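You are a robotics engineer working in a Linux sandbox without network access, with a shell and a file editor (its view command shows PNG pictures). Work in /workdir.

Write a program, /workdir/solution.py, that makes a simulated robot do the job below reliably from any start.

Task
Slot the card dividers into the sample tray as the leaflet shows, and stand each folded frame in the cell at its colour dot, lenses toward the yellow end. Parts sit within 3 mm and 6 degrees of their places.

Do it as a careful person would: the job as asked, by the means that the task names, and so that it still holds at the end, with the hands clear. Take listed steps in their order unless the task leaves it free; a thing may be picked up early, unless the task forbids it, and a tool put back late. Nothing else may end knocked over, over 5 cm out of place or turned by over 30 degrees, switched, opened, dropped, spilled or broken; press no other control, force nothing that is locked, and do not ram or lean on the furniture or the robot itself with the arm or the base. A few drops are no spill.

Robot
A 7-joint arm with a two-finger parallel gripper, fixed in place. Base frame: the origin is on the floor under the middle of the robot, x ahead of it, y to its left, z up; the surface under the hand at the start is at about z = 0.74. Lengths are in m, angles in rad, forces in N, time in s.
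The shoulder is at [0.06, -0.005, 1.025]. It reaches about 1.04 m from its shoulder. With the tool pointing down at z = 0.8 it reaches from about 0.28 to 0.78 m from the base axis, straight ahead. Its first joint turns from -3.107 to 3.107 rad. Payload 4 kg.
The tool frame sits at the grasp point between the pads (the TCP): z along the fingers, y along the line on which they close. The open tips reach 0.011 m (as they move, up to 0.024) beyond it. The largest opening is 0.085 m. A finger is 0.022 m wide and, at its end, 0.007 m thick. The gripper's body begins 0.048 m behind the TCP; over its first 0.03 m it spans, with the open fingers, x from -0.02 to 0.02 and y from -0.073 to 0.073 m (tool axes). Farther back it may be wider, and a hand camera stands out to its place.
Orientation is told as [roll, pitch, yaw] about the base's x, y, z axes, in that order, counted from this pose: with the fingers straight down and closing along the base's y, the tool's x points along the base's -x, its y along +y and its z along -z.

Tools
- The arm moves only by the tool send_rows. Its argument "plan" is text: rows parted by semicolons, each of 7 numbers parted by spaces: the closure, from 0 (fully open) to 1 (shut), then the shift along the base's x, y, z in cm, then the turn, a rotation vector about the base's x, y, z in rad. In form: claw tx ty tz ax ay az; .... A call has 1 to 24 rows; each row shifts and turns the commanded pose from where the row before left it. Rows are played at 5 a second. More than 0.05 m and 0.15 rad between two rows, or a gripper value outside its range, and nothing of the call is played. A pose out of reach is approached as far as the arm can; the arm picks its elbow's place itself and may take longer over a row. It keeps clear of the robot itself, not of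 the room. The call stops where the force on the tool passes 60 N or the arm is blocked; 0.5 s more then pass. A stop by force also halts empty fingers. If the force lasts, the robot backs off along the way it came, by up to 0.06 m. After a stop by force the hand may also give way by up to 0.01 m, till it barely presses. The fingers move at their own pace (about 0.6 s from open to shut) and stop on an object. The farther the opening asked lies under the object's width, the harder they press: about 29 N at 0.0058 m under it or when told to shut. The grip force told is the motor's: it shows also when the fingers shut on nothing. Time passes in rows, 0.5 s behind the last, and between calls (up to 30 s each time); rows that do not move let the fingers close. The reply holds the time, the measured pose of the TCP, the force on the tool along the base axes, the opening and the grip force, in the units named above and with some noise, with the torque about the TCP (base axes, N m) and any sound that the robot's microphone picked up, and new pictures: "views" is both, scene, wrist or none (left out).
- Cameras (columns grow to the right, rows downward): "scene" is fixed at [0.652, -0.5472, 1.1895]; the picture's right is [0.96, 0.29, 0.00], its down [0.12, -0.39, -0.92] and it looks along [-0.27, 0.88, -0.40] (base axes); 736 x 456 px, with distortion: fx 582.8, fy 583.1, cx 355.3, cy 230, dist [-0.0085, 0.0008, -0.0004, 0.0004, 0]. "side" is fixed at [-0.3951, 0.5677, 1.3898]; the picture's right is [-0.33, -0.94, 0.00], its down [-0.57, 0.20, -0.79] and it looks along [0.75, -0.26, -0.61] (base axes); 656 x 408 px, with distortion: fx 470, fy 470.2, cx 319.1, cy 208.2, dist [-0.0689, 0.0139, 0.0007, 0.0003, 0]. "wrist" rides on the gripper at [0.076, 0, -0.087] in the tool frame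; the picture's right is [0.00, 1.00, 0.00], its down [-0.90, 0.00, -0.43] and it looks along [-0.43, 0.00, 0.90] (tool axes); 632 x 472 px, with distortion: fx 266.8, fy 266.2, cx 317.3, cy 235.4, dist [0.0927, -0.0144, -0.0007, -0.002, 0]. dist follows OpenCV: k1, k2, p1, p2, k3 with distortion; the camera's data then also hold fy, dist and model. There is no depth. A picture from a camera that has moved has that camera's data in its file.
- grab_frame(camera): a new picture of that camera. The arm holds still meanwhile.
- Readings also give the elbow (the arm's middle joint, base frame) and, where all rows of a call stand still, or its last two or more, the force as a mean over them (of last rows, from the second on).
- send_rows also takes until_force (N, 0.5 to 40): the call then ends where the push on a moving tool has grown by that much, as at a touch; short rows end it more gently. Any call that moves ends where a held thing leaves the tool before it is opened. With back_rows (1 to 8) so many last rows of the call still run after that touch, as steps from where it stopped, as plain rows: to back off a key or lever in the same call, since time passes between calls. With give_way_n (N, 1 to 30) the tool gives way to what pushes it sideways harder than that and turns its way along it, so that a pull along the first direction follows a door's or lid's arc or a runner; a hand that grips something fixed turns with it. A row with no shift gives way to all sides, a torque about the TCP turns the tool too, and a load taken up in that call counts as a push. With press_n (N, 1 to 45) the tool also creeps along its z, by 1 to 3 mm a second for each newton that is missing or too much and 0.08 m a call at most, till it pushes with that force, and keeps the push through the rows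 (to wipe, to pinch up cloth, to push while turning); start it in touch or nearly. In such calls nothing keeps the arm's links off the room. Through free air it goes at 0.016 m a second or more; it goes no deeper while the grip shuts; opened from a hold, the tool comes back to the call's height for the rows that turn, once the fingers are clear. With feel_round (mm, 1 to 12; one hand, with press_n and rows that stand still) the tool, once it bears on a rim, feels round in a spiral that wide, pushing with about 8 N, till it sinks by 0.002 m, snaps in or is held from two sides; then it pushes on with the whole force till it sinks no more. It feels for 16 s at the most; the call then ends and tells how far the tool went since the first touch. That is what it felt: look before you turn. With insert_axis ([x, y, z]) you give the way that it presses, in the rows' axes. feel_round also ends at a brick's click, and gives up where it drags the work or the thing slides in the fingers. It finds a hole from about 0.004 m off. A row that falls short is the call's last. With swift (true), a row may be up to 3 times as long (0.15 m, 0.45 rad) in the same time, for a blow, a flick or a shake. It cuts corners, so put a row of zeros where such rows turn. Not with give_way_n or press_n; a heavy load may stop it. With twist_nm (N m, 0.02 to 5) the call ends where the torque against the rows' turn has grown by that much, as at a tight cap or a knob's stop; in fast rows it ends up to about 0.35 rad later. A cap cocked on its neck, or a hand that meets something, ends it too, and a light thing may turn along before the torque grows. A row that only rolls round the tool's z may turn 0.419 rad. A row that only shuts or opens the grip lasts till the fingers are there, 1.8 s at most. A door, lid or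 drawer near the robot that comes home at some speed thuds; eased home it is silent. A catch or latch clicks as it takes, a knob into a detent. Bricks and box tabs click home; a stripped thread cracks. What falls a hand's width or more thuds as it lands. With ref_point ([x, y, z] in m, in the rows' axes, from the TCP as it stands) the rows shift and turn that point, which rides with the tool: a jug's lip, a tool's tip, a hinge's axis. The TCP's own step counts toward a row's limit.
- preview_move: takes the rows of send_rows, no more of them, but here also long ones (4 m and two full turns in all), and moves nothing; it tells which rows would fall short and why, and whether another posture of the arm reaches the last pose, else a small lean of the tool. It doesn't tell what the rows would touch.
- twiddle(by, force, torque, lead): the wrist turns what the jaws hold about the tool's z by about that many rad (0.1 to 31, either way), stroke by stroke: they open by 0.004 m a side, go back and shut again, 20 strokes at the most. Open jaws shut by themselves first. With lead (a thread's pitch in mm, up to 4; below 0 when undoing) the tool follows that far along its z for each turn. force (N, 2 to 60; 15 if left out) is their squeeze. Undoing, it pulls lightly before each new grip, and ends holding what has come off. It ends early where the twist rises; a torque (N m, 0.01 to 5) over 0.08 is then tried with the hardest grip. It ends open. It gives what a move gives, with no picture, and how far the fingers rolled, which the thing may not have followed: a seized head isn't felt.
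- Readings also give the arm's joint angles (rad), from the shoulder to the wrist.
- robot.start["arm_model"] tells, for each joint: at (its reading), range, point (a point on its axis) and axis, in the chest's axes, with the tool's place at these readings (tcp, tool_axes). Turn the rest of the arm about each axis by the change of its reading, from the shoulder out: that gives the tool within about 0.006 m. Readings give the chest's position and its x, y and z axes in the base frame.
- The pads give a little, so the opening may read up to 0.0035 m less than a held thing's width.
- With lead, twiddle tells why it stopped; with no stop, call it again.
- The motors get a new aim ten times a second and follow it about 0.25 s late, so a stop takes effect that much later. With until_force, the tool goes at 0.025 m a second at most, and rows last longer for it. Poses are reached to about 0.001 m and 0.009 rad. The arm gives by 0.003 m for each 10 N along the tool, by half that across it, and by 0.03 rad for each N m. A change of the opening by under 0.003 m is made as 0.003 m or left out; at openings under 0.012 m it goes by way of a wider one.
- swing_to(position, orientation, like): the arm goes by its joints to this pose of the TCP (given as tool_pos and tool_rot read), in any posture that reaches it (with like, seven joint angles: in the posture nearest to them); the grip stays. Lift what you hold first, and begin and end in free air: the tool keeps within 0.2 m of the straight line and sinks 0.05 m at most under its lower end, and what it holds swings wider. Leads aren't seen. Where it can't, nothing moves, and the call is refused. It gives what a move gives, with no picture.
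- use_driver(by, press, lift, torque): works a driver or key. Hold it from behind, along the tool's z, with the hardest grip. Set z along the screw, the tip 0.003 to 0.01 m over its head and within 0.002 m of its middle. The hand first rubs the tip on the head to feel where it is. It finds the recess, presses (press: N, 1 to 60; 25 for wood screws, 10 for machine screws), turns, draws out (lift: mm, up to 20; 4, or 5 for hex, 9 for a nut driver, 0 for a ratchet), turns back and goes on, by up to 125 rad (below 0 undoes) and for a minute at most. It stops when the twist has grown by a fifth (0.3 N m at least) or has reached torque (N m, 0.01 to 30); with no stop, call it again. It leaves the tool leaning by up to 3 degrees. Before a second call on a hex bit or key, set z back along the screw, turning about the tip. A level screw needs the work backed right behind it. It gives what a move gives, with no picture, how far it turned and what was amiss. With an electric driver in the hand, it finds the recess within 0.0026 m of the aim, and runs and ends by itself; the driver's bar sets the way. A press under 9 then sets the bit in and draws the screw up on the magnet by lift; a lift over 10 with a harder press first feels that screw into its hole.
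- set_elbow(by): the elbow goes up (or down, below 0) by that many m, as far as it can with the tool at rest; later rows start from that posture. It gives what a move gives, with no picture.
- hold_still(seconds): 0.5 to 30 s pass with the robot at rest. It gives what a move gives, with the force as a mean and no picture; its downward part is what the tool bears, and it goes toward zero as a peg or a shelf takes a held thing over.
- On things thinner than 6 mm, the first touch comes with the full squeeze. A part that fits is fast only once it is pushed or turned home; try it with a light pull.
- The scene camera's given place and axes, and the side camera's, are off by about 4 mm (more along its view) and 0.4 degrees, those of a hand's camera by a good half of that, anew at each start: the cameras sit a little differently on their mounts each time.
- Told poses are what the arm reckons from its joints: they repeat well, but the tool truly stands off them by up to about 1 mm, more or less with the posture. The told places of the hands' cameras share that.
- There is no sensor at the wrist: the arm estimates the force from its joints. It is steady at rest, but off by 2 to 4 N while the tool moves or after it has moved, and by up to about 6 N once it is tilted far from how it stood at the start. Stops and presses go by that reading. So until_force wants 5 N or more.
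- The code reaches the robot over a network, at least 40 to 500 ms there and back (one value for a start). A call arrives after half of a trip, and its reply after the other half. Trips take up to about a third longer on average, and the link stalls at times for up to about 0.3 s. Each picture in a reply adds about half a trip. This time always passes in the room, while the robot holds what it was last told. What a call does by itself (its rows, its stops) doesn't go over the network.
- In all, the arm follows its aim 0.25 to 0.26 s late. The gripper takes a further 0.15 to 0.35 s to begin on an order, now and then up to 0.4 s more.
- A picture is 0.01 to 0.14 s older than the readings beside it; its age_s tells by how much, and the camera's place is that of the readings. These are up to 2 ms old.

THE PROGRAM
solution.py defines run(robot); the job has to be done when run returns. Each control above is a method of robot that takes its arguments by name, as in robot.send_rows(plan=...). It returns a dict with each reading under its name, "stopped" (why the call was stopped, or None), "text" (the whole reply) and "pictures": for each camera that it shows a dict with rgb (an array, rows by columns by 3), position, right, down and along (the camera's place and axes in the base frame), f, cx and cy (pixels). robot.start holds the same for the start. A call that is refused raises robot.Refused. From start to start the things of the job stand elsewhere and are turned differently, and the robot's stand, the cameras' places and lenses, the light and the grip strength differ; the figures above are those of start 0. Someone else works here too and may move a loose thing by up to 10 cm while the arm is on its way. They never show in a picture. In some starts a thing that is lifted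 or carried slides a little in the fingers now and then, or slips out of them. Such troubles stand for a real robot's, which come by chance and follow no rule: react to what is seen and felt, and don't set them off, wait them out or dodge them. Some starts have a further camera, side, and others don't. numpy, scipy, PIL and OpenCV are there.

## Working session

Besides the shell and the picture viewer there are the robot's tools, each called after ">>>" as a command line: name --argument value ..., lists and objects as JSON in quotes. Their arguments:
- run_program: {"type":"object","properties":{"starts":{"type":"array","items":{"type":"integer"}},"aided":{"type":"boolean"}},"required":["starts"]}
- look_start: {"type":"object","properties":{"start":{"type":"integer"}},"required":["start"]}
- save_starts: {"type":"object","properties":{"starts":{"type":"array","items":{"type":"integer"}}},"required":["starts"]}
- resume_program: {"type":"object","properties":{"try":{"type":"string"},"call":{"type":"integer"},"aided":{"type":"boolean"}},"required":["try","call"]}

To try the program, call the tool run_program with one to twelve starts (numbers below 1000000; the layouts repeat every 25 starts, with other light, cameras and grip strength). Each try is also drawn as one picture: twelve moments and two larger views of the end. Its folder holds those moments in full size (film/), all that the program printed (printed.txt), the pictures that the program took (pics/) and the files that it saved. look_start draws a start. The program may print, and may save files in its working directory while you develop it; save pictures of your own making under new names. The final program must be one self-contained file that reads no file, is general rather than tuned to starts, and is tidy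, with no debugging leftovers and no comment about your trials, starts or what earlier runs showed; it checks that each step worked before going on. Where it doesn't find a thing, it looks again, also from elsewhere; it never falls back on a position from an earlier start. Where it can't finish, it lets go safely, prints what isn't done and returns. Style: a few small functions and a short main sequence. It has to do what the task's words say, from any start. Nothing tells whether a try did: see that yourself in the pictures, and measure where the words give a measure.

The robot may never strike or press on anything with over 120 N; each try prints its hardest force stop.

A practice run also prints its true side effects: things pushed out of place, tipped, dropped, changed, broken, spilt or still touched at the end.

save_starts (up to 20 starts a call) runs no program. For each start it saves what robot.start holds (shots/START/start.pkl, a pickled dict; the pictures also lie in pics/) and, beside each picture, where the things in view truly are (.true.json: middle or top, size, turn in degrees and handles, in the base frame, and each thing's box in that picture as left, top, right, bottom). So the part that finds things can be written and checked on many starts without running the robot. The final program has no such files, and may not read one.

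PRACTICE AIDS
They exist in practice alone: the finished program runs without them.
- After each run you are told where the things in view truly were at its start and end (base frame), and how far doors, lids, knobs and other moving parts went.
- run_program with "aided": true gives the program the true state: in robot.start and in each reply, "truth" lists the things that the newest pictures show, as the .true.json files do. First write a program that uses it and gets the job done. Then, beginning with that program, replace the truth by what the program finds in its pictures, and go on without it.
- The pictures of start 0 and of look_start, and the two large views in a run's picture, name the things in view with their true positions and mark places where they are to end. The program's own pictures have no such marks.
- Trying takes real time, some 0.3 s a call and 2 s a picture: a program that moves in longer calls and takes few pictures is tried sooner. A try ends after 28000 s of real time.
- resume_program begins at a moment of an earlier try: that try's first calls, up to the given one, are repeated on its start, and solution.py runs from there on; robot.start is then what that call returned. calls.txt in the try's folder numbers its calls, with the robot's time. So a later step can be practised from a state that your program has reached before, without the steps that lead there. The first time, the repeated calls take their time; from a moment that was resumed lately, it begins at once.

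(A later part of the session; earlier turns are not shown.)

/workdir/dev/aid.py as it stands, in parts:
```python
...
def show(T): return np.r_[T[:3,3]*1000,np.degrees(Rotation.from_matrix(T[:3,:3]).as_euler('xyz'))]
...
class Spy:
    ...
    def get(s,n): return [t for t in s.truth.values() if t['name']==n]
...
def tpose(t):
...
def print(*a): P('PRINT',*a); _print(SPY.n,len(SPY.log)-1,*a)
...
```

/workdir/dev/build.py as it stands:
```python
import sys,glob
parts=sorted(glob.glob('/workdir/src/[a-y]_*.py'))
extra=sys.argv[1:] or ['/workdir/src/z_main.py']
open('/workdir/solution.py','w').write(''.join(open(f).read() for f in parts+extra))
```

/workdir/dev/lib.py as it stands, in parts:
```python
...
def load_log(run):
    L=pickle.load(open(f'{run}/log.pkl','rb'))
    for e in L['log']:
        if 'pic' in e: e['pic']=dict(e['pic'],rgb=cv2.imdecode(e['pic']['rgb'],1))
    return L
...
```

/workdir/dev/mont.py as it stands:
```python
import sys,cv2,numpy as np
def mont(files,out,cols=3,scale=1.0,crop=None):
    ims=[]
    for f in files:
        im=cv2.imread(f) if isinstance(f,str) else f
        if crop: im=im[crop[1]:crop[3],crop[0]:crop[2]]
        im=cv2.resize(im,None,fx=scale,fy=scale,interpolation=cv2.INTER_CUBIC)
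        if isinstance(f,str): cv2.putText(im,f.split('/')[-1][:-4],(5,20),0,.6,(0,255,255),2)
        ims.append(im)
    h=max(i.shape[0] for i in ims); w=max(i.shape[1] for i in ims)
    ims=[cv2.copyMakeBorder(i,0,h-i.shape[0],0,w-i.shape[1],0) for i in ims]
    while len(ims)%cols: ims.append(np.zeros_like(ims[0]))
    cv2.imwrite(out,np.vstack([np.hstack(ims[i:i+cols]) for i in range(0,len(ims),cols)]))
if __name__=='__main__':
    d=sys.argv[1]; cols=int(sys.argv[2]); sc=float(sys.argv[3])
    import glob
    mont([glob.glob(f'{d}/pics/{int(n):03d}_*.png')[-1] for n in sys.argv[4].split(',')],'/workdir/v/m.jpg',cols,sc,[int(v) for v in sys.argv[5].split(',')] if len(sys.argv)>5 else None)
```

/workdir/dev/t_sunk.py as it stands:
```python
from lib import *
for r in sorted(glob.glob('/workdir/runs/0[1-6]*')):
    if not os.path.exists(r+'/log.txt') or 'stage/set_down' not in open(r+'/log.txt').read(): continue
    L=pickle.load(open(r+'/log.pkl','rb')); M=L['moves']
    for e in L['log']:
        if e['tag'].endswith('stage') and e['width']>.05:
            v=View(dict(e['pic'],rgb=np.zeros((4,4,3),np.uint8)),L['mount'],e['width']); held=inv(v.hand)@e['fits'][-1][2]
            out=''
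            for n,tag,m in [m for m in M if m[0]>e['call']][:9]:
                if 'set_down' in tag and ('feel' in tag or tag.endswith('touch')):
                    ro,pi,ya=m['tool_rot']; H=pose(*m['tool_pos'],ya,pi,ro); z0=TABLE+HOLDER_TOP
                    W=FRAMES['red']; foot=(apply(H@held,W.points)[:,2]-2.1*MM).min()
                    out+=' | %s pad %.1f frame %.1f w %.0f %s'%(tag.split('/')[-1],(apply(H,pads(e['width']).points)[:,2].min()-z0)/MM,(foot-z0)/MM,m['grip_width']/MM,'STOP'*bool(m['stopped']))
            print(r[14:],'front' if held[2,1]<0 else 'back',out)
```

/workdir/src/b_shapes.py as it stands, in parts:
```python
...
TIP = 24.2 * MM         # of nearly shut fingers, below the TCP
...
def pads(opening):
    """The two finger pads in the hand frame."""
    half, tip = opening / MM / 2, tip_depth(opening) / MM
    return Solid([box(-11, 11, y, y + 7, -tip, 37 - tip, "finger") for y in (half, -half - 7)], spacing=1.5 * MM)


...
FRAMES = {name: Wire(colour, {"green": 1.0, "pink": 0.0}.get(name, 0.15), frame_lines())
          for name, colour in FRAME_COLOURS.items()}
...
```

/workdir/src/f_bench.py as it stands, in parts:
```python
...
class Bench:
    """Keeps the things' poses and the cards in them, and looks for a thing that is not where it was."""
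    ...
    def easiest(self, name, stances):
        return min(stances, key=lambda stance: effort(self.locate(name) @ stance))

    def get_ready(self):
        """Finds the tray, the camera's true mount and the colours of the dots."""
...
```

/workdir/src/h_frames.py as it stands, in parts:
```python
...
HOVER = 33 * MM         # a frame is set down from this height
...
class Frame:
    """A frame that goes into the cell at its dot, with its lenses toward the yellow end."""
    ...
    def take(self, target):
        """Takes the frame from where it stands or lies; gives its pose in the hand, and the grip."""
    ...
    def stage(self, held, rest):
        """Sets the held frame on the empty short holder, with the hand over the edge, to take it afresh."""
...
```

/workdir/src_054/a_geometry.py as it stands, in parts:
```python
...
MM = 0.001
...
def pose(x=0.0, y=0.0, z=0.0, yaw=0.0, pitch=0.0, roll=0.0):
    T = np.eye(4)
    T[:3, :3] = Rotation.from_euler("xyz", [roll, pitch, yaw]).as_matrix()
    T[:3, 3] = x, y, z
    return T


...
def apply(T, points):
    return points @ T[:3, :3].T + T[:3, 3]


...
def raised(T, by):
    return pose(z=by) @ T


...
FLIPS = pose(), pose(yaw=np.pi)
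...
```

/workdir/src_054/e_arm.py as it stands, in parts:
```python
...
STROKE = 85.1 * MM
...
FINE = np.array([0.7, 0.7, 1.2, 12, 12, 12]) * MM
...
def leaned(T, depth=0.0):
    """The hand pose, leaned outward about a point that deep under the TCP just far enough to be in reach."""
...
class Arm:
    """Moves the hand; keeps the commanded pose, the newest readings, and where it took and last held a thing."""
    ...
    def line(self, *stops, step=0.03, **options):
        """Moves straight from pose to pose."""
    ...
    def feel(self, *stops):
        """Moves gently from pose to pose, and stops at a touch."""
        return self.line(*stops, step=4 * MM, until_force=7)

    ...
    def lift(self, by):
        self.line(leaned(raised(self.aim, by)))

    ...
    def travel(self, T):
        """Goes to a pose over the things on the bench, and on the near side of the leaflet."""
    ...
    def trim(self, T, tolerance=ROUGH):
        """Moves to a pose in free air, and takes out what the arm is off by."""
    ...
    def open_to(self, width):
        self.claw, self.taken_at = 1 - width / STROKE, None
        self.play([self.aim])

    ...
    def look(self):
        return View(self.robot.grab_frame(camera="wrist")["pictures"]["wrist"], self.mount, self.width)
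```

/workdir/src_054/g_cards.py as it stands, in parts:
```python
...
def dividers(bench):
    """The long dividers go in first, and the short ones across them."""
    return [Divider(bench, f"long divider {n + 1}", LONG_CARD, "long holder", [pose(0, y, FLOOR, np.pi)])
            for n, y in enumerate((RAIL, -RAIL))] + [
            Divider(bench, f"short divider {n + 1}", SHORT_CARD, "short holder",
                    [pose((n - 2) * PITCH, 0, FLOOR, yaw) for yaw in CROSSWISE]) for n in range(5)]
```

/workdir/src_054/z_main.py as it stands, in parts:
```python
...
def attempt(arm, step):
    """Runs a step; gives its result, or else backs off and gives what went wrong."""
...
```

```bash
cd /workdir && head -40 runs/065_start15/printed.txt | cut -c1-160; sed -n '/MOVE black/,$p' runs/065_start15/log.txt | grep -v "visit tray\|visit shold" | cut -c1-210 | head -75
```

```text
19 7 SEARCH get_ready/locate 9 ['blue', 'black', 'brown', 'pink']
25 10 SEARCH get_ready 9 ['blue', 'black', 'brown', 'pink']
50 19 STAGE black frame
72 23 STAGE black frame
100 33 SEARCH take/locate 9 ['blue', 'brown', 'pink', 'black']
120 42 SEARCH take/locate 9 ['blue', 'brown', 'pink', 'black']
131 44 STAGE black frame
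154 48 STAGE black frame
196 56 STAGE brown frame
196 56 TROUBLE stage there is no free place to set it down
214 59 STAGE blue frame
214 59 TROUBLE stage there is no free place to set it down
233 62 STAGE pink frame
233 62 TROUBLE stage there is no free place to set it down
259 71 SEARCH take/locate 7 ['blue', 'brown', 'pink']
272 73 TROUBLE take/pinch/grip the fingers missed it
288 76 TROUBLE take/pinch/lift it slipped out of the fingers
302 79 STAGE brown frame
302 79 TROUBLE stage there is no free place to set it down
319 82 STAGE blue frame
319 82 TROUBLE stage there is no free place to set it down
338 85 STAGE pink frame
338 85 TROUBLE stage there is no free place to set it down
366 95 SEARCH take/locate 7 ['blue', 'brown', 'pink']
394 107 SEARCH take/locate 7 ['blue', 'brown', 'pink']
420 119 SEARCH take/locate 7 ['blue', 'brown', 'pink']
430 123 TROUBLE take/locate the green frame was not found
444 125 TROUBLE take/pinch/grip the fingers missed it
457 128 STAGE brown frame
457 128 TROUBLE stage there is no free place to set it down
459 128 TROUBLE back_off/feel it slipped out of the fingers
474 131 STAGE blue frame
474 131 TROUBLE stage there is no free place to set it down
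492 134 STAGE pink frame
492 134 TROUBLE stage there is no free place to set it down
518 143 SEARCH take/locate 7 ['blue', 'brown', 'pink']
532 146 STAGE green frame
532 146 TROUBLE stage there is no free place to set it down
558 156 SEARCH take/locate 7 ['blue', 'brown', 'pink']
573 159 STAGE black frame
40 17 MOVE black frame
42 18 take black 0.85 0.82 149 d [-0.52  0.15  0.79 -0.95  0.47 -0.01] true -1.0 -0.1 -0.9 yaw 0.0 tilt 90
46 18 take/pinch/touch/feel z 23.7 F [0.9, 1.1, -1.6] w 62.9 None 
47 18 take/pinch/touch z 20.6 F [-0.7, -0.6, 0.5] w 62.4 None 
48 18 take/pinch/grip/open_to z 21.8 F [0.6, 0.8, 2.9] w 59.6 None 
50 19 take/in_hand black 0.67 0.50 117 d [ 0.22 -0.26 -1.1  -2.23 -1.1   0.66] true -0.4 0.1 -0.2 yaw -0.4 tilt 90
50 19 PRINT STAGE black frame
53 20 stage/in_hand black 0.75 0.59 130 d [-0.21  0.83  0.43  1.28  0.76 -0.75] true 0.9 -1.6 -1.6 yaw -0.1 tilt 2
56 20 stage/stand_up/feel z 30.9 F [-0.5, 0.5, -0.5] w 59.6 None 
61 21 take black 0.18 0.19 53 d [-35.96   9.61  -1.01   0.13  -0.05  15.05] true 31.7 42.3 7.5 yaw -11.0 tilt 90
61 21 take black 0.79 0.79 163 d [-16.61   0.06 -62.7    0.38   3.93  -0.19] true 0.4 -0.1 -1.7 yaw 0.2 tilt 90
63 22 take black 0.80 0.80 164 d [ 0.23  0.24 -0.16 -1.11  0.17 -0.22] true 0.2 -0.2 -1.5 yaw 0.2 tilt 90
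68 22 take/pinch/touch/feel z 36.6 F [-0.3, 0.4, -3.6] w 64.8 None 
69 22 take/pinch/touch z 33.1 F [-0.2, 0.5, -0.6] w 62.0 None 
70 22 take/pinch/grip/open_to z 34.6 F [-1.5, 1.0, 1.8] w 57.5 None 
72 23 take/in_hand black 0.72 0.58 126 d [ 0.84  1.4   1.26  0.78 -0.32  1.59] true -0.1 -8.9 20.4 yaw -1.2 tilt 92
72 23 PRINT STAGE black frame
74 24 stage/in_hand black 0.75 0.58 132 d [-0.05  0.04  0.2  -0.05  0.21 -0.19] true 0.8 -1.1 -0.7 yaw -0.6 tilt 1
76 24 stage/stand_up/feel z 31.2 F [-0.6, -0.3, -0.5] w 57.5 None 
81 25 take black 0.26 0.17 95 d [-30.62  44.78   0.32  -0.05  -0.14  -5.22] true 38.4 42.1 6.2 yaw -7.8 tilt 90
81 25 take black 0.27 0.10 46 d [-54.55   1.03  56.69  -0.87  39.14  -1.09] true 143.1 1.3 -71.2 yaw 0.6 tilt 90
100 33 SPOT {'tray': [468, 347, 740, 0, 0, -45], 'long holder': [285, 265, 740, 0, 0, -48], 'short holder': [256, 600, 740, 0, 0, -154], 'tin': [146, 425, 740, 0, 0, 13], 'blue': [657, 21, 746, 89, 0, -46], 'br
100 33 PRINT SEARCH take/locate 9 ['blue', 'brown', 'pink', 'black']
103 34 take black 0.40 0.33 81 d [ 1.74 -1.55  0.8  -0.31 -0.25 -0.64] true -0.3 1.6 -1.1 yaw 0.6 tilt 90
103 34 take black 0.26 0.18 49 d [-6.01  3.87  7.72  1.    7.12  0.36] true 6.9 5.8 -7.3 yaw -8.3 tilt 90
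120 42 SPOT {'tray': [468, 346, 740, 0, 0, -45], 'long holder': [285, 264, 740, 0, 0, -48], 'short holder': [256, 600, 740, 0, 0, 25], 'tin': [146, 425, 740, 0, 0, 13], 'blue': [657, 21, 746, 89, 0, -46], 'brow
120 42 PRINT SEARCH take/locate 9 ['blue', 'brown', 'pink', 'black']
123 43 take black 0.43 0.51 87 d [ 0.24 -0.96 -0.85 -0.38 -0.85  0.28] true -0.0 1.0 -0.1 yaw -0.3 tilt 90
127 43 take/pinch/touch/feel z 25.0 F [1.5, 0.6, 1.9] w 63.1 None 
128 43 take/pinch/touch z 24.5 F [-1.3, 2.4, 8.4] w 64.0 None 
129 43 take/pinch/grip/open_to z 21.5 F [-0.2, 0.8, 2.7] w 60.3 None 
131 44 take/in_hand black 0.61 0.15 106 d [ 1.07 -1.46 -1.36 -1.95  0.65 -1.82] true 1.3 1.5 1.4 yaw 1.8 tilt 90
131 44 PRINT STAGE black frame
134 45 stage/in_hand black 0.54 0.28 94 d [ 0.59 -0.03 -1.7  -2.31 -4.13  3.67] true 0.8 0.5 1.3 yaw -1.2 tilt 3
138 45 stage/stand_up/feel z 38.8 F [0.5, -0.4, 0.4] w 60.3 stopped in row 9: the force on the tool changed by as much as was asked; the commanded pose now lies on the ro 
143 46 take black 0.31 0.07 123 d [ 6.99 35.5  -0.37 -0.31 -0.12 -5.66] true 0.6 -11.9 0.3 yaw -9.3 tilt 98
143 46 take black 0.58 0.51 103 d [ 11.91   0.74 -49.37   1.07 -14.67  -0.04] true -0.2 -7.0 21.0 yaw 0.0 tilt 98
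145 47 take black 0.73 0.71 162 d [-10.65   0.71 -36.39  -0.95   1.65  -1.17] true -0.1 -1.7 -0.7 yaw 1.2 tilt 90
150 47 take/pinch/touch/feel z 36.6 F [2.3, 0.0, -2.2] w 62.9 None 
151 47 take/pinch/touch z 33.4 F [3.0, -1.3, -1.3] w 62.9 None 
152 47 take/pinch/grip/open_to z 33.8 F [1.8, 0.4, 0.7] w 60.1 None 
154 48 take/in_hand black 0.74 0.65 130 d [-0.04  0.47 -0.79 -1.34 -1.11 -0.27] true 0.2 -1.6 -1.0 yaw 1.0 tilt 90
154 48 PRINT STAGE black frame
156 49 stage/in_hand black 0.77 0.61 134 d [ 0.27 -0.04 -0.22  0.9   0.35 -0.21] true 0.4 -1.1 -0.7 yaw -0.0 tilt 2
158 49 stage/stand_up/feel z 49.8 F [0.1, -0.7, 0.1] w 60.1 stopped in row 6: the force on the tool changed by as much as was asked; the commanded pose now lies on the ro 
161 49 is_home/is_home/visit/travel z 119.5 F [-0.3, 0.5, -2.4] w 65.2 None 
163 50 is_home/is_home black 0.12 0.11 45 d [  3.23  -0.53   0.02   0.     0.   -12.57] true 70.3 -157.3 15.6 yaw -44.8 tilt 90
163 50 HOME black frame False
163 50 MOVE red frame
165 51 take red 0.96 0.70 380 d [ 0.29 -0.21  0.9  -0.01 -0.01 -0.01] true 0.8 -0.8 -0.9 yaw 0.3 tilt 0
170 51 take/pinch/touch/feel z 51.2 F [1.9, -0.4, -2.2] w 33.2 None 
171 51 take/pinch/touch z 47.3 F [1.4, 0.1, -2.9] w 33.2 None 
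172 51 take/pinch/grip/open_to z 47.4 F [1.3, 0.2, -2.7] w 23.9 None 
174 52 take/in_hand red 0.96 0.83 348 d [ 0.74 -0.13  0.23 -0.13 -0.74 -0.03] true 0.4 0.1 -0.7 yaw 0.3 tilt 0
176 53 carry/in_hand red 0.81 0.75 293 d [ 0.35  0.11 -0.68  0.03 -0.64  0.73] true -0.2 0.4 0.4 yaw -0.4 tilt 0
179 53 carry/set_down/touch/feel z 53.7 F [0.8, 1.0, -2.1] w 23.9 None 
180 53 carry/set_down/touch z 52.2 F [1.0, 0.8, 0.8] w 23.9 None 
184 54 is_home/is_home red 0.83 0.51 388 d [-0.95  1.14  0.46 -0.05 -0.   -0.05] true 1.4 0.2 -0.5 yaw -0.5 tilt 0
184 54 HOME red frame True
184 54 MOVE brown frame
187 55 take brown 0.74 0.69 287 d [-0.06  0.39 -1.31  0.12 -0.1  -0.29] true -0.1 -0.4 -0.7 yaw 0.3 tilt 90
192 55 take/pinch/touch/feel z 35.5 F [1.4, 1.0, -1.1] w 15.5 None 
193 55 take/pinch/touch z 32.4 F [1.2, 1.2, -1.1] w 15.5 None 
194 55 take/pinch/grip/open_to z 37.1 F [2.3, 0.0, 3.4] w 6.4 None 
196 56 take/in_hand brown 0.67 0.63 176 d [  0.42   0.07   3.54 -12.49  -0.07  -0.12] true 0.2 -12.4 17.2 yaw 0.4 tilt 77
196 56 PRINT STAGE brown frame
196 56 PRINT TROUBLE stage there is no free place to set it down
198 56 back_off/feel z 37.9 F [-2.3, 0.4, 2.9] w 6.0 None 
203 57 is_home/is_home brown 0.18 0.23 53 d [ -2.71 -20.96  -0.09  -0.25  -0.1   -0.14] true 3.3 -28.1 -0.0 yaw -0.3 tilt 0
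203 57 HOME brown frame False
203 57 MOVE blue frame
205 58 take blue 0.69 0.67 303 d [-0.25  0.77  0.71 -0.54  0.07  0.27] true -1.2 -0.8 0.9 yaw -0.3 tilt 90
210 58 take/pinch/touch/feel z 24.2 F [1.3, 1.6, -0.9] w 63.1 None 
211 58 take/pinch/touch z 20.3 F [0.6, 1.8, -1.0] w 63.1 None 
212 58 take/pinch/grip/open_to z 21.5 F [1.5, 1.1, 0.9] w 59.6 None 
```

View /workdir/runs/065_start15/film.png

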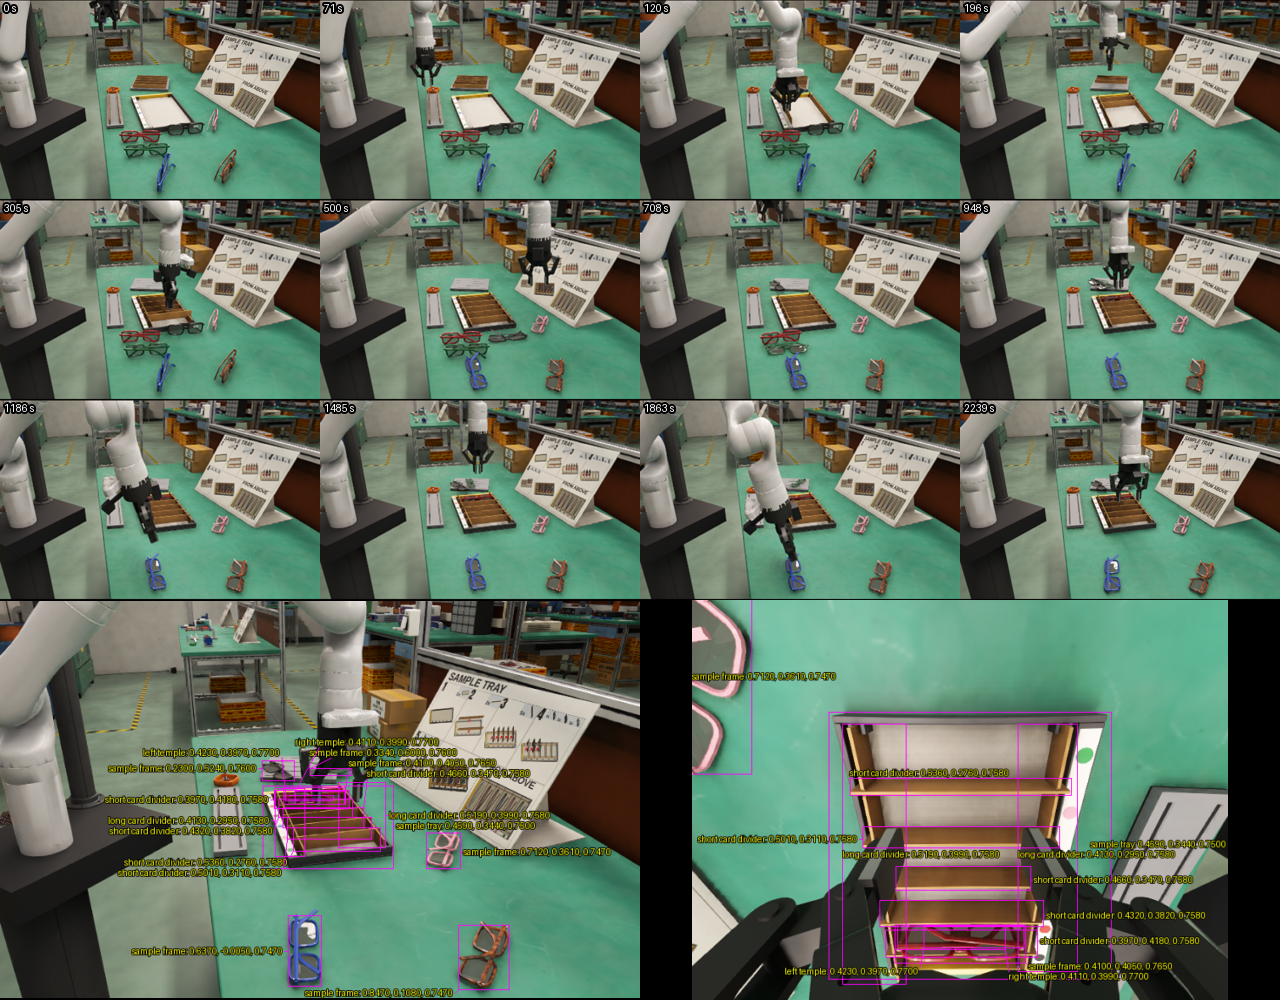

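```bash
cd /workdir/dev && sed -i "s/if 'set_down' in tag and/if ('set_down' in tag or 'stand_up' in tag) and/; s#'stage/set_down' not in#'stage/s' not in#" t_sunk.py && python3 t_sunk.py; cd ..; grep -n "def set_down" -A14 runs/019_start15/solution.py; grep -n "def release" -A6 runs/019_start15/solution.py;  grep -n "def stage" -A16 runs/019_start15/solution.py; grep -n "def fallen_grip\|def lens_grip" -A10 runs/019_start15/solution.py; cat runs/019_start15/printed.txt | cut -c1-150; grep -A3 "stage/set_down/touch " runs/019_start15/log.txt | cut -c1-170
```

```text
019_start15 back  | feel pad 1.2 frame 1.3 w 60  | touch pad 0.4 frame 0.5 w 60 
019_start15 back 
019_start15 back  | feel pad -0.0 frame 3.5 w 57  | touch pad -0.1 frame 3.2 w 57 
019_start15 back  | feel pad 1.6 frame 3.2 w 57  | touch pad 0.2 frame 1.7 w 57 
021_start32 back  | feel pad 0.8 frame 2.1 w 59  | touch pad 0.7 frame 1.8 w 59 
055_start326 back  | feel pad 0.2 frame 6.2 w 56 STOP | touch pad -0.2 frame 5.3 w 0 STOP
058_start326 front  | feel pad 0.1 frame 9.2 w 54 STOP
062_start326 front  | feel pad 0.1 frame 7.4 w 56 STOP
063_start326 front  | feel pad -0.3 frame 6.2 w 0 STOP
063_start326 front  | feel pad 0.1 frame 7.4 w 55 STOP
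064_start326 front  | feel pad 0.4 frame 7.2 w 56 
065_start15 back  | feel pad 0.6 frame 1.2 w 60 
065_start15 back  | feel pad 1.1 frame 3.4 w 58 
065_start15 back  | feel pad 5.9 frame 2.6 w 60 STOP
065_start15 back  | feel pad 19.3 frame 19.8 w 60 STOP
1018:    def set_down(self, T, held, height):
1019-        """Lowers the held frame from a height until it rests, and lets go; held by a lens, it lands rims first."""
1020-        lean = pose(roll=np.radians(4) * (abs(held[1, 0]) > 0.5))
1021-        self.arm.trim(raised(T @ lean @ inv(held), height), FINE)
1022-        self.arm.touch(raised(self.arm.aim, -height - 1 * MM))
1023-        self.arm.release()
1024-        self.bench.poses[self.colour] = T
1025-
1026-    def carry(self, held):
1027-        """Carries the held frame into its cell."""
1028-        bench = self.bench
1029-        view = bench.visit("tray", raised(self.cell @ inv(held), 0.045))
1030-        self.set_down(bench.poses["tray"] @ self.cell, self.in_hand(view, held, bench.scene("tray")), 0.033)
1031-
1032-    def stage(self, held, rest):
715:    def release(self):
716-        """Opens the fingers a little, and draws them out."""
717-        self.open_to(self.width + 5 * MM)
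718-        self.line(leaned(self.aim @ pose(z=0.045)))
719-
720-    def back_off(self):
721-        """Puts a held thing back where it came from, and takes the hand up."""
1032:    def stage(self, held, rest):
1033-        """Sets the held frame on the empty short holder, with the hand over the edge, to take it afresh."""
1034-        bench, arm, holder = self.bench, self.arm, self.bench.locate("short holder")
1035-        others = [T for colour, T in bench.poses.items() if colour in FRAMES and colour != self.colour]
1036-        if bench.cards["short holder"] or any(on_holder(T, holder) for T in others):
1037-            raise Trouble("there is no free place to set it down")
1038-        places = [holder @ pose(z=HOLDER_TOP, yaw=yaw) @ pose(0, 25 * MM) @ rest for yaw in np.radians(range(0, 360, 3))]
1039-        T = min(places, key=lambda T: effort(raised(T @ inv(held), 0.045)) + abs(polar(T @ inv(held))[3]))
1040-        arm.travel(raised(T @ inv(held), 0.045))
1041-        self.set_down(T, self.in_hand(arm.look(), held, bench.scene("short holder")), 0.033)
1042-
1043-    def move(self):
1044-        target = self.bench.locate("tray") @ self.cell
1045-        if self.off is not None:
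1046-            grip = bridge_grip(target, target)._replace(opening=31 * MM)
1047-            return self.set_down(target, self.pinch(target @ self.off, grip, 5 * MM), 5 * MM)
1048-        for _ in range(4):
965:def fallen_grip(T):
966-    """For a fallen frame: across a lens, leaning so that it can be set upright; out of reach, by both temples."""
967-    face_down = T[2, 1] > 0
968-    corner = (-7 * MM, 20.5 * MM, np.pi / 2) if face_down else (4 * MM, 23 * MM, -np.pi / 2)
969-    hands = [pose(x * MM, *corner) @ pose(pitch=np.radians(74)) @ pose(11 * MM, 0, 18.3 * MM) for x in (-34.6, 34.6)]
970-    hand = min(hands[:1 + face_down], key=lambda hand: stretch(T @ hand))
971-    if stretch(T @ hand @ pose(z=0.03)) < REACH or not face_down:
972-        return Grip(hand, 63 * MM, STANDING)
973-    hands = [MIDDLE @ pose(roll=-np.pi / 2) @ pose(z=TIP - 3 * MM, yaw=flip) for flip in (0, np.pi)]
974-    return Grip(inv(T) @ leaned(min((T @ hand for hand in hands), key=effort), TIP - 8 * MM), 16 * MM, FACE_DOWN)
975-
22 8 SEARCH get_ready/locate 8 ['black', 'blue', 'pink', 'brown']
28 11 SEARCH get_ready 8 ['black', 'blue', 'pink', 'brown']
40 14 STAGE black frame
68 19 black ((None, None), (np.True_, None))
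88 23 red ((None, None), (np.True_, None))
100 25 STAGE brown frame
121 28 STAGE brown frame
125 29 TROUBLE stage/set_down/trim it slipped out of the fingers
129 30 brown ((None, 'it slipped out of the fingers'), (False, None))
149 39 SEARCH take/locate 6 ['blue', 'pink', 'black']
168 47 SEARCH take/locate 6 ['blue', 'pink', 'black']
187 55 SEARCH take/locate 7 ['black', 'blue', 'pink', 'green']
187 55 TROUBLE take/locate the brown frame was not found
191 56 brown ((None, 'the brown frame was not found'), (False, None))
201 58 STAGE blue frame
230 63 blue ((None, None), (np.True_, None))
242 65 STAGE pink frame
247 66 TROUBLE stage/set_down/touch something was in the way
255 67 pink ((None, 'something was in the way'), (False, None))
267 69 STAGE pink frame
273 70 TROUBLE stage/set_down/touch something was in the way
281 71 pink ((None, 'something was in the way'), (False, None))
293 73 STAGE green frame
323 83 SEARCH take/locate 4 ['pink']
342 91 SEARCH take/locate 4 ['pink']
361 99 SEARCH take/locate 4 ['pink']
361 99 TROUBLE take/locate the green frame was not found
365 100 green ((None, 'the green frame was not found'), (False, None))
383 108 SEARCH take/locate 4 ['pink']
402 116 SEARCH take/locate 5 ['pink']
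421 124 SEARCH take/locate 4 ['pink']
421 124 TROUBLE take/locate the green frame was not found
425 125 green ((None, 'the green frame was not found'), (False, None))
TILTED sample frame [0.23, 0.654, 0.76] 153.0 90 [0.753, 0.766]
TILTED sample frame [0.708, 0.363, 0.747] 96.0 90 [0.74, 0.753]
TILTED sample frame [0.235, 0.54, 0.76] 167.0 90 [0.753, 0.766]
again ['brown frame', 'pink frame', 'green frame'] dots True pics 126 calls 425 time 1447.4
46 15 stage/set_down/touch z 31.1 F [-0.9, -0.9, 2.3] w 60.1 None 
51 16 take black 0.74 0.88 207 d [ 1.75 -1.66 -0.3  -0.07 -0.02  1.1 ] true -0.2 1.5 0.3 yaw -0.1 tilt 0
56 16 take/pinch/touch z 59.7 F [0.5, 3.4, -1.7] w 32.3 None 
57 16 take/pinch/grip/open_to z 59.4 F [0.4, 3.4, -1.6] w 23.9 None 
--
108 26 stage/set_down/touch z 45.8 F [-1.1, -1.7, 2.3] w 6.0 None 
112 27 take brown 0.62 0.55 266 d [-0.11  1.11  0.47 -0.63  0.01 -0.07] true 0.7 -1.1 -1.2 yaw 0.1 tilt 90
118 27 take/pinch/touch z 33.3 F [0.6, 2.4, 0.0] w 63.6 None 
119 27 take/pinch/grip/open_to z 34.6 F [-0.2, 1.7, 2.8] w 59.2 None 
--
207 59 stage/set_down/touch z 30.9 F [-2.1, -1.8, 7.5] w 57.3 None 
212 60 take blue 0.83 0.78 326 d [-0.51 -3.85 -0.23 -0.08 -0.01  1.12] true -0.4 2.1 0.2 yaw -0.1 tilt 0
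217 60 take/pinch/touch z 59.9 F [1.3, 1.5, -2.6] w 32.8 None 
218 60 take/pinch/grip/open_to z 59.8 F [1.5, 1.3, -2.6] w 24.4 None 
--
247 66 PRINT TROUBLE stage/set_down/touch something was in the way
255 67 is_home/is_home/visit tray 0.90 0.75 295 d [-0.18 -0.12  0.31 -0.07  0.02  0.02] true 0.3 -1.3 -0.3 yaw -0.5 tilt 0
255 67 is_home/is_home/visit tray 0.89 0.74 295 d [-0.17 -0.12  0.31 -0.08  0.02  0.02] true 0.3 -1.3 -0.3 yaw -0.5 tilt 0
255 67 is_home/is_home pink 0.09 0.16 40 d [-5.33 -3.2   0.21  0.01  0.01 -0.03] true 6.3 -45.3 -0.2 yaw 0.5 tilt 0
--
273 70 PRINT TROUBLE stage/set_down/touch something was in the way
281 71 is_home/is_home/visit tray 0.93 0.84 310 d [ 0.05  0.12  0.19 -0.06 -0.   -0.02] true 0.2 -1.4 -0.2 yaw -0.5 tilt 0
281 71 is_home/is_home/visit tray 0.93 0.84 311 d [ 0.06  0.12  0.19 -0.06 -0.   -0.02] true 0.2 -1.4 -0.2 yaw -0.5 tilt 0
281 71 is_home/is_home pink 0.09 0.13 39 d [ 2.57  1.01  0.04  0.   -0.   -4.38] true 2.3 -49.5 -0.0 yaw 4.9 tilt 0
--
299 74 stage/set_down/touch z 30.7 F [-0.2, -2.3, 3.7] w 56.8 None 
304 75 take green 0.05 0.09 21 d [ 0.41 -4.47  0.01  0.    0.    0.3 ] true 44.1 -41.5 6.6 yaw -8.3 tilt 90
304 75 take green 0.11 0.08 51 d [-4.67  0.01  5.96 -0.1  -1.27  0.06] true 50.1 -0.1 32.9 yaw -0.1 tilt 90
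323 83 SPOT {'tray': [468, 346, 740, 0, 0, -45], 'long holder': [285, 265, 740, 0, 0, -48], 'short holder': [256, 600, 740, 0, 0, 25], 'pink': [687, 361, 746, 89, 0, 95]}
```

```bash
cd /workdir/dev && python3 - <<'E'
from lib import *
L=load_log('/workdir/runs/065_start15'); ims=[L['log'][i]['pic']['rgb'][:,:,::-1] for i in (19,20,21,23,24,25)]
mont(ims,'/workdir/v/m.jpg',3)
for n,tag,m in L['moves']:
    if 50<n<62 or 72<n<82: print(n,tag,m['tool_pos'],m['tool_rot'],m['contact_force'],m['grip_width'])
E
```

```text
51 stage/travel [0.2679, 0.5486, 0.8602] [0.051, 0.756, -1.948] [0.0, 1.4, -3.7] 0.0596
52 stage/travel [0.2687, 0.5506, 0.8147] [0.077, 1.255, -1.949] [-2.1, 2.0, -2.0] 0.0596
54 stage/stand_up/trim [0.27, 0.553, 0.8024] [0.037, 1.206, -1.978] [-0.8, 0.6, -1.1] 0.0596
55 stage/stand_up/trim [0.2711, 0.5514, 0.8025] [0.018, 1.211, -1.988] [-0.3, 0.7, -1.4] 0.0596
56 stage/stand_up/feel [0.2705, 0.5518, 0.7709] [0.018, 1.211, -1.988] [-0.5, 0.5, -0.5] 0.0596
57 stage/stand_up/release/open_to [0.2704, 0.5517, 0.7708] [0.018, 1.21, -1.986] [-0.6, 0.5, -0.3] 0.0648
58 stage/stand_up/release [0.2533, 0.5132, 0.788] [0.017, 1.204, -1.986] [-0.8, -0.5, -2.8] 0.0648
59 take/travel [0.1938, 0.5319, 0.8595] [0.003, -0.003, 2.786] [1.4, 1.2, 0.2] 0.0648
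60 take/travel [0.1904, 0.5389, 0.8596] [0.002, -0.004, 2.672] [0.6, 0.8, -0.4] 0.0648
73 stage/travel [0.2741, 0.5515, 0.8107] [0.03, 1.305, -1.904] [-0.5, 0.1, -1.2] 0.0575
75 stage/stand_up/trim [0.275, 0.5529, 0.7999] [0.018, 1.236, -1.915] [-1.3, -0.3, -2.9] 0.0575
76 stage/stand_up/feel [0.2743, 0.5531, 0.7712] [0.018, 1.234, -1.915] [-0.6, -0.3, -0.5] 0.0575
77 stage/stand_up/release/open_to [0.2745, 0.5531, 0.7712] [0.018, 1.234, -1.915] [-0.5, -0.3, -0.4] 0.0629
78 stage/stand_up/release [0.2594, 0.5124, 0.7862] [0.019, 1.232, -1.915] [0.5, 0.4, -1.1] 0.0629
79 take/travel [0.2015, 0.5296, 0.8594] [0.002, 0.0, 2.885] [1.9, 0.4, -1.7] 0.0629
80 take/travel [0.197, 0.531, 0.8596] [0.002, 0.0, 2.777] [0.4, 0.4, -1.2] 0.0629
```

View /workdir/v/m.jpg

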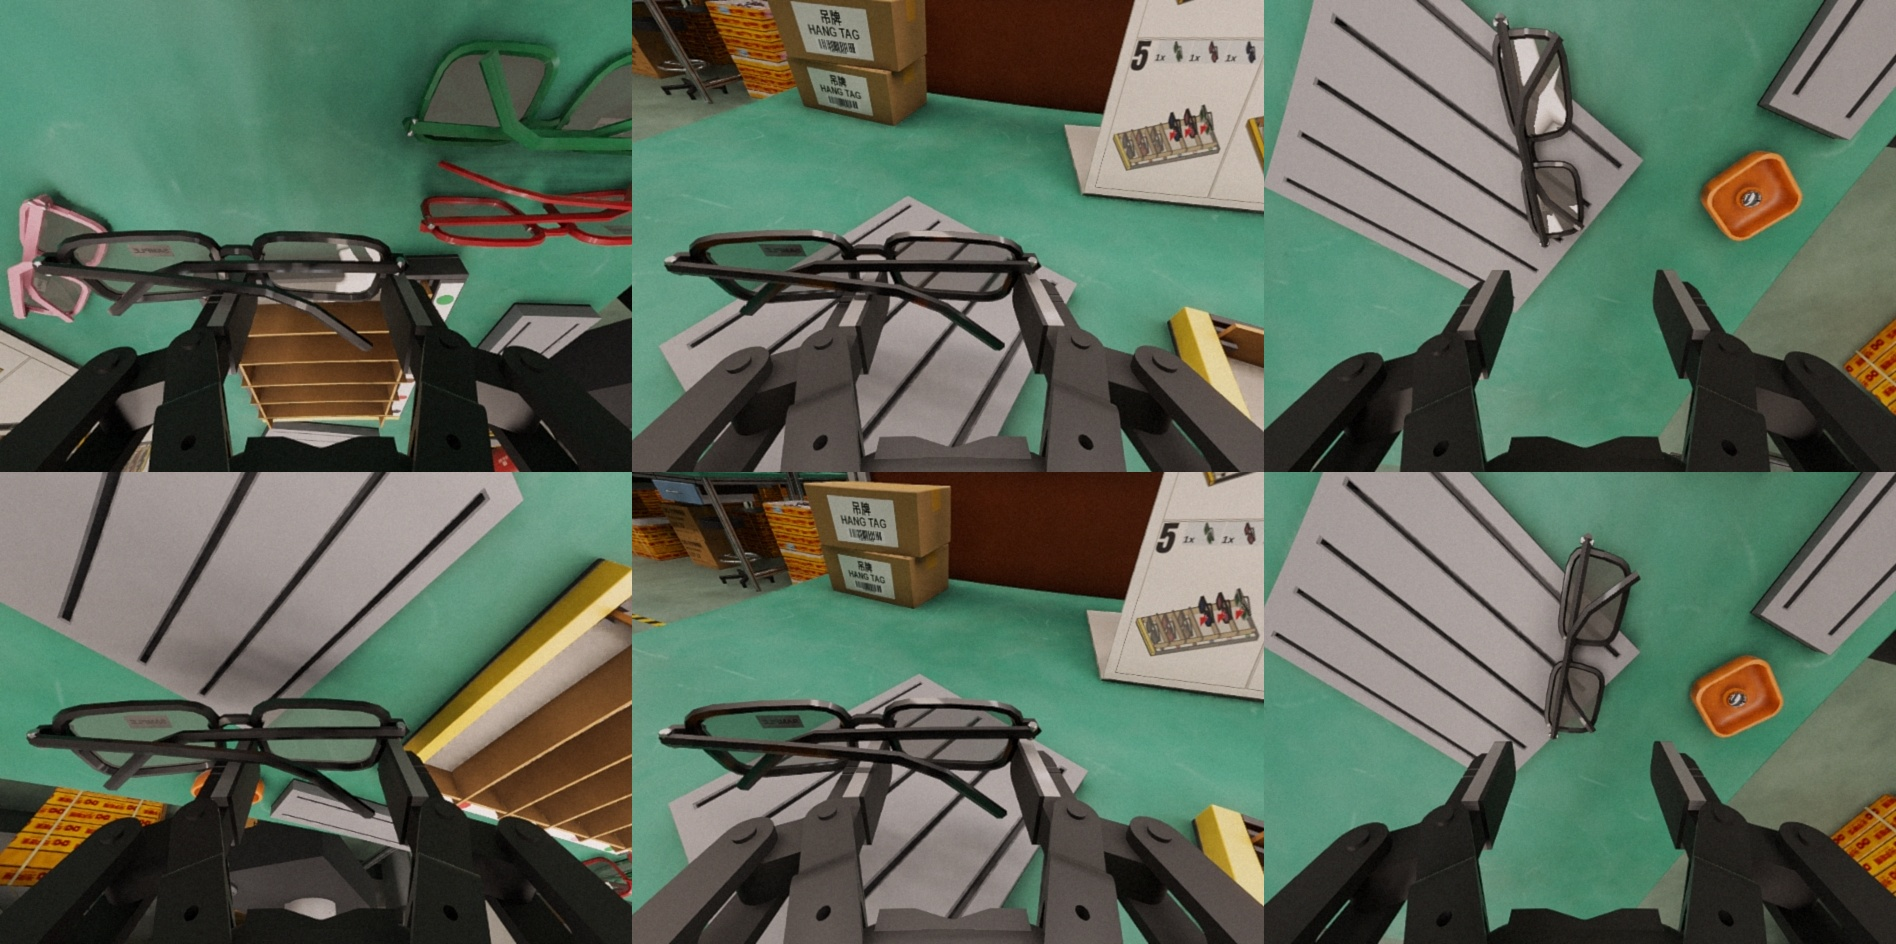

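```bash
cd /workdir && cat > dev/x_letgo.py <<'E'
# practice: compares ways of letting go of a frame that is held by a lens
WAYS = {'A lean4 axial': (4, 5, 0), 'B lean4 level': (4, 5, 1), 'C lean0 level': (0, 5, 1), 'D lean0 level wide': (0, 9, 1)}
def _stand(self, T, held):
    lean, by, level = WAYS[WAY[0]]; arm = self.arm
    arm.trim(leaned(raised(T @ pose(roll=np.radians(lean)) @ inv(held), HOVER), -held[2, 3]), FINE)
    under = apply(arm.hand, pads(arm.width).points)[:, 2].min() - T[2, 3]
    arm.feel(raised(arm.aim, -min(HOVER + 0.5 * MM, under)))
    GAP[:] = (apply(arm.hand, pads(arm.width).points)[:, 2].min() - T[2, 3]) / MM, (apply(arm.hand @ held, FRAMES['red'].points)[:, 2].min() - T[2, 3]) / MM - 2.1
    arm.open_to(arm.width + by * MM)
    if level:
        arm.line(raised(arm.aim @ pose(z=0.03), -0.03 * arm.aim[2, 2]), step=0.01)
    arm.line(leaned(arm.aim @ pose(z=0.045 - 0.03 * level)))
    self.bench.poses[self.colour] = T
Frame.stand_up = _stand; Frame.stage = _stage; WAY = ['']; GAP = [0, 0]
def _run(robot):
    arm = Arm(robot); bench = Bench(arm)
    bench.cards = {"tray": [(d.card, d.seat) for d in dividers(bench)], "long holder": [], "short holder": []}
    arm.claw = 1 - arm.width / STROKE
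    bench.get_ready()
    f = Frame(bench, 'blue', 3); target = bench.poses['tray'] @ f.cell; holder = bench.poses['short holder']
    def truth():
        arm.travel(holder @ bench.easiest('short holder', [flip @ pose(0.03, 0, 0.2) for flip in FLIPS])); arm.look()
        return min([t for t in SPY.now if t['name'] == 'sample frame'], key=lambda t: norm(np.subtract(t['centre'], holder[:3, 3])))
    for k in range(28):
        WAY[0] = list(WAYS)[k % len(WAYS)]
        got, why = attempt(arm, lambda: f.take(target))
        if not why: why = attempt(arm, lambda: f.stage(got[0], got[1].rest))[1]
        was = bench.poses.get('blue'); t = truth(); now = tpose(t)
        print(WAY[0], why, got and got[1].opening, np.round(GAP, 1), 'tilt', t['tilt'], was is not None and show(inv(was) @ now)[[0, 1, 5]].round())
        if norm(np.subtract(t['centre'], holder[:3, 3])) > .18: continue
        bench.poses['blue'] = now
        if t['tilt'] < 10:
            hand = min((now @ pose(0, 0.034, 0.028 + TIP) @ flip for flip in FLIPS), key=effort)
            arm.open_to(0); arm.travel(raised(hand, 0.04)); arm.line(hand); arm.line(now @ pose(0, -0.036) @ inv(now) @ hand, step=0.008); arm.lift(0.05)
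            bench.poses['blue'] = tpose(truth())
E
python3 dev/build.py src/z_main.py dev/aid.py dev/x_letgo.py
```

```text
(no output)
```

>>> resume_program --try "019_start15" --call 327 --aided true

```text
start 15: the program ran to its end; ended at 1823 s after 625 calls; force stops 0; side effects: ball was pushed out of place; picture: runs/067_start15/film.png
truly, at the start (base frame, m): sample tray middle [0.459, 0.345, 0.75], turned -46.0 degrees; long card divider middle [0.269, 0.252, 0.758], turned -49.0 degrees; long card divider middle [0.298, 0.277, 0.758], turned -49.0 degrees; short card divider middle [0.223, 0.667, 0.758], turned 26.0 degrees; short card divider middle [0.239, 0.635, 0.758], turned 26.0 degrees; short card divider middle [0.255, 0.602, 0.758], turned 26.0 degrees; short card divider middle [0.27, 0.57, 0.758], turned 26.0 degrees; short card divider middle [0.286, 0.537, 0.758], turned 26.0 degrees; sample frame middle [0.621, 0.241, 0.761], turned 40.0 degrees; sample frame middle [0.517, 0.117, 0.761], turned -147.0 degrees; sample frame middle [0.808, 0.116, 0.761], turned 90.0 degrees; sample frame middle [0.667, 0.003, 0.761], turned -73.0 degrees; sample frame middle [0.688, 0.357, 0.761], turned 104.0 degrees; sample frame middle [0.576, 0.064, 0.761], turned -142.0 degrees; steel test ball middle [0.146, 0.425, 0.752], turned -77.0 degrees; odds tin middle [0.146, 0.425, 0.749], turned -77.0 degrees
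truly, at the end (base frame, m): sample tray middle [0.459, 0.344, 0.75], turned -46.0 degrees; long card divider middle [0.52, 0.398, 0.758], turned 134.0 degrees; long card divider middle [0.414, 0.294, 0.758], turned 134.0 degrees; short card divider middle [0.536, 0.275, 0.758], turned 44.0 degrees; short card divider middle [0.502, 0.311, 0.758], turned 44.0 degrees; short card divider middle [0.467, 0.346, 0.758], turned 44.0 degrees; short card divider middle [0.432, 0.381, 0.758], turned 44.0 degrees; short card divider middle [0.398, 0.417, 0.758], turned 44.0 degrees; sample frame middle [0.638, 0.218, 0.747], turned 42.0 degrees; sample frame middle [0.521, 0.115, 0.761], turned -136.0 degrees; sample frame middle [0.829, 0.11, 0.747], turned 100.0 degrees; sample frame middle [0.258, 0.588, 0.769], turned 168.0 degrees; sample frame middle [0.705, 0.361, 0.747], turned 95.0 degrees; sample frame middle [0.563, 0.087, 0.747], turned -143.0 degrees; right temple middle [0.254, 0.584, 0.763], turned to 0.2 degrees (shut 0.0, open 90.0); left temple middle [0.262, 0.582, 0.755], turned to 8.0 degrees (shut 8.0, open 90.0)
truly, parts that move: left temple turns from 8 (shut) to 90 (open) degrees: 8 at the start, 8 to 8.2 on the way, 8 at the end; right temple turns from 0 (shut) to 90 (open) degrees: -0 at the start, -0 to 0.8 on the way, 0.2 at the end; left temple turns from 8 (shut) to 90 (open) degrees: 8 at the start, 8 to 8 on the way, 8 at the end; left temple turns from 8 (shut) to 90 (open) degrees: 8.1 at the start, 8.1 to 8.1 on the way, 8.1 at the end; left temple turns from 8 (shut) to 90 (open) degrees: 8 at the start, 8 to 8 on the way, 8 at the end; left temple turns from 8 (shut) to 90 (open) degrees: 8 at the start, 8 to 8 on the way, 8 at the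 end
']
347 96 B lean4 level None 0.063 [1.  3.9] tilt 0 [ 1. -2.  1.]
376 101 C lean0 level None 0.063 [-0.  1.] tilt 0 [ 1. -3. -1.]
406 106 D lean0 level wide None 0.016 [-0.  1.] tilt 90 [-0.  0. -0.]
427 110 A lean4 axial None 0.063 [-0.   0.8] tilt 90 [ -0. -21.   4.]
448 119 SEARCH take/locate 8 ['black', 'brown', 'pink']
476 124 B lean4 level None 0.063 [0.2 3.7] tilt 0 [ 0. -2.  1.]
496 127 TROUBLE stage/travel it slipped out of the fingers
503 128 C lean0 level it slipped out of the fingers 0.063 [0.2 3.7] tilt 90 [   6.    0. -180.]
523 132 D lean0 level wide None 0.063 [0.8 0.8] tilt 0 [4. 1. 1.]
552 137 A lean4 axial None 0.016 [0.8 0.8] tilt 90 [0. 0. 0.]
575 141 B lean4 level None 0.063 [0.2 2.4] tilt 90 [ -6. -14.   7.]
577 142 TROUBLE take/locate the blue frame was not found
580 143 C lean0 level the blue frame was not found None [0.2 2.4] tilt 90 False
582 144 TROUBLE take/locate the blue frame was not found
585 145 D lean0 level wide the blue frame was not found None [0.2 2.4] tilt 90 False
587 146 TROUBLE take/locate the blue frame was not found
590 147 A lean4 axial the blue frame was not found None [0.2 2.4] tilt 90 False
592 148 TROUBLE take/locate the blue frame was not found
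595 149 B lean4 level the blue frame was not found None [0.2 2.4] tilt 90 False
597 150 TROUBLE take/locate the blue frame was not found
600 151 C lean0 level the blue frame was not found None [0.2 2.4] tilt 90 False
602 152 TROUBLE take/locate the blue frame was not found
605 153 D lean0 level wide the blue frame was not found None [0.2 2.4] tilt 90 False
607 154 TROUBLE take/locate the blue frame was not found
610 155 A lean4 axial the blue frame was not found None [0.2 2.4] tilt 90 False
612 156 TROUBLE take/locate the blue frame was not found
615 157 B lean4 level the blue frame was not found None [0.2 2.4] tilt 90 False
617 158 TROUBLE take/locate the blue frame was not found
620 159 C lean0 level the blue frame was not found None [0.2 2.4] tilt 90 False
622 160 TROUBLE take/locate the blue frame was not found
625 161 D lean0 level wide the blue frame was not found None [0.2 2.4] tilt 90 False
TILTED sample frame [0.638, 0.218, 0.747] 42.0 90 [0.74, 0.753]
TILTED sample frame [0.829, 0.11, 0.747] 100.0 90 [0.74, 0.753]
TILTED sample frame [0.258, 0.588, 0.769] 168.0 90 [0.753, 0.785]
TILTED sample frame [0.705, 0.361, 0.747] 95.0 90 [0.74, 0.753]
TILTED sample frame [0.563, 0.087, 0.747] -143.0 90 [0.74, 0.753]
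again [] dots True pics 162 calls 625 time 1823.0
```

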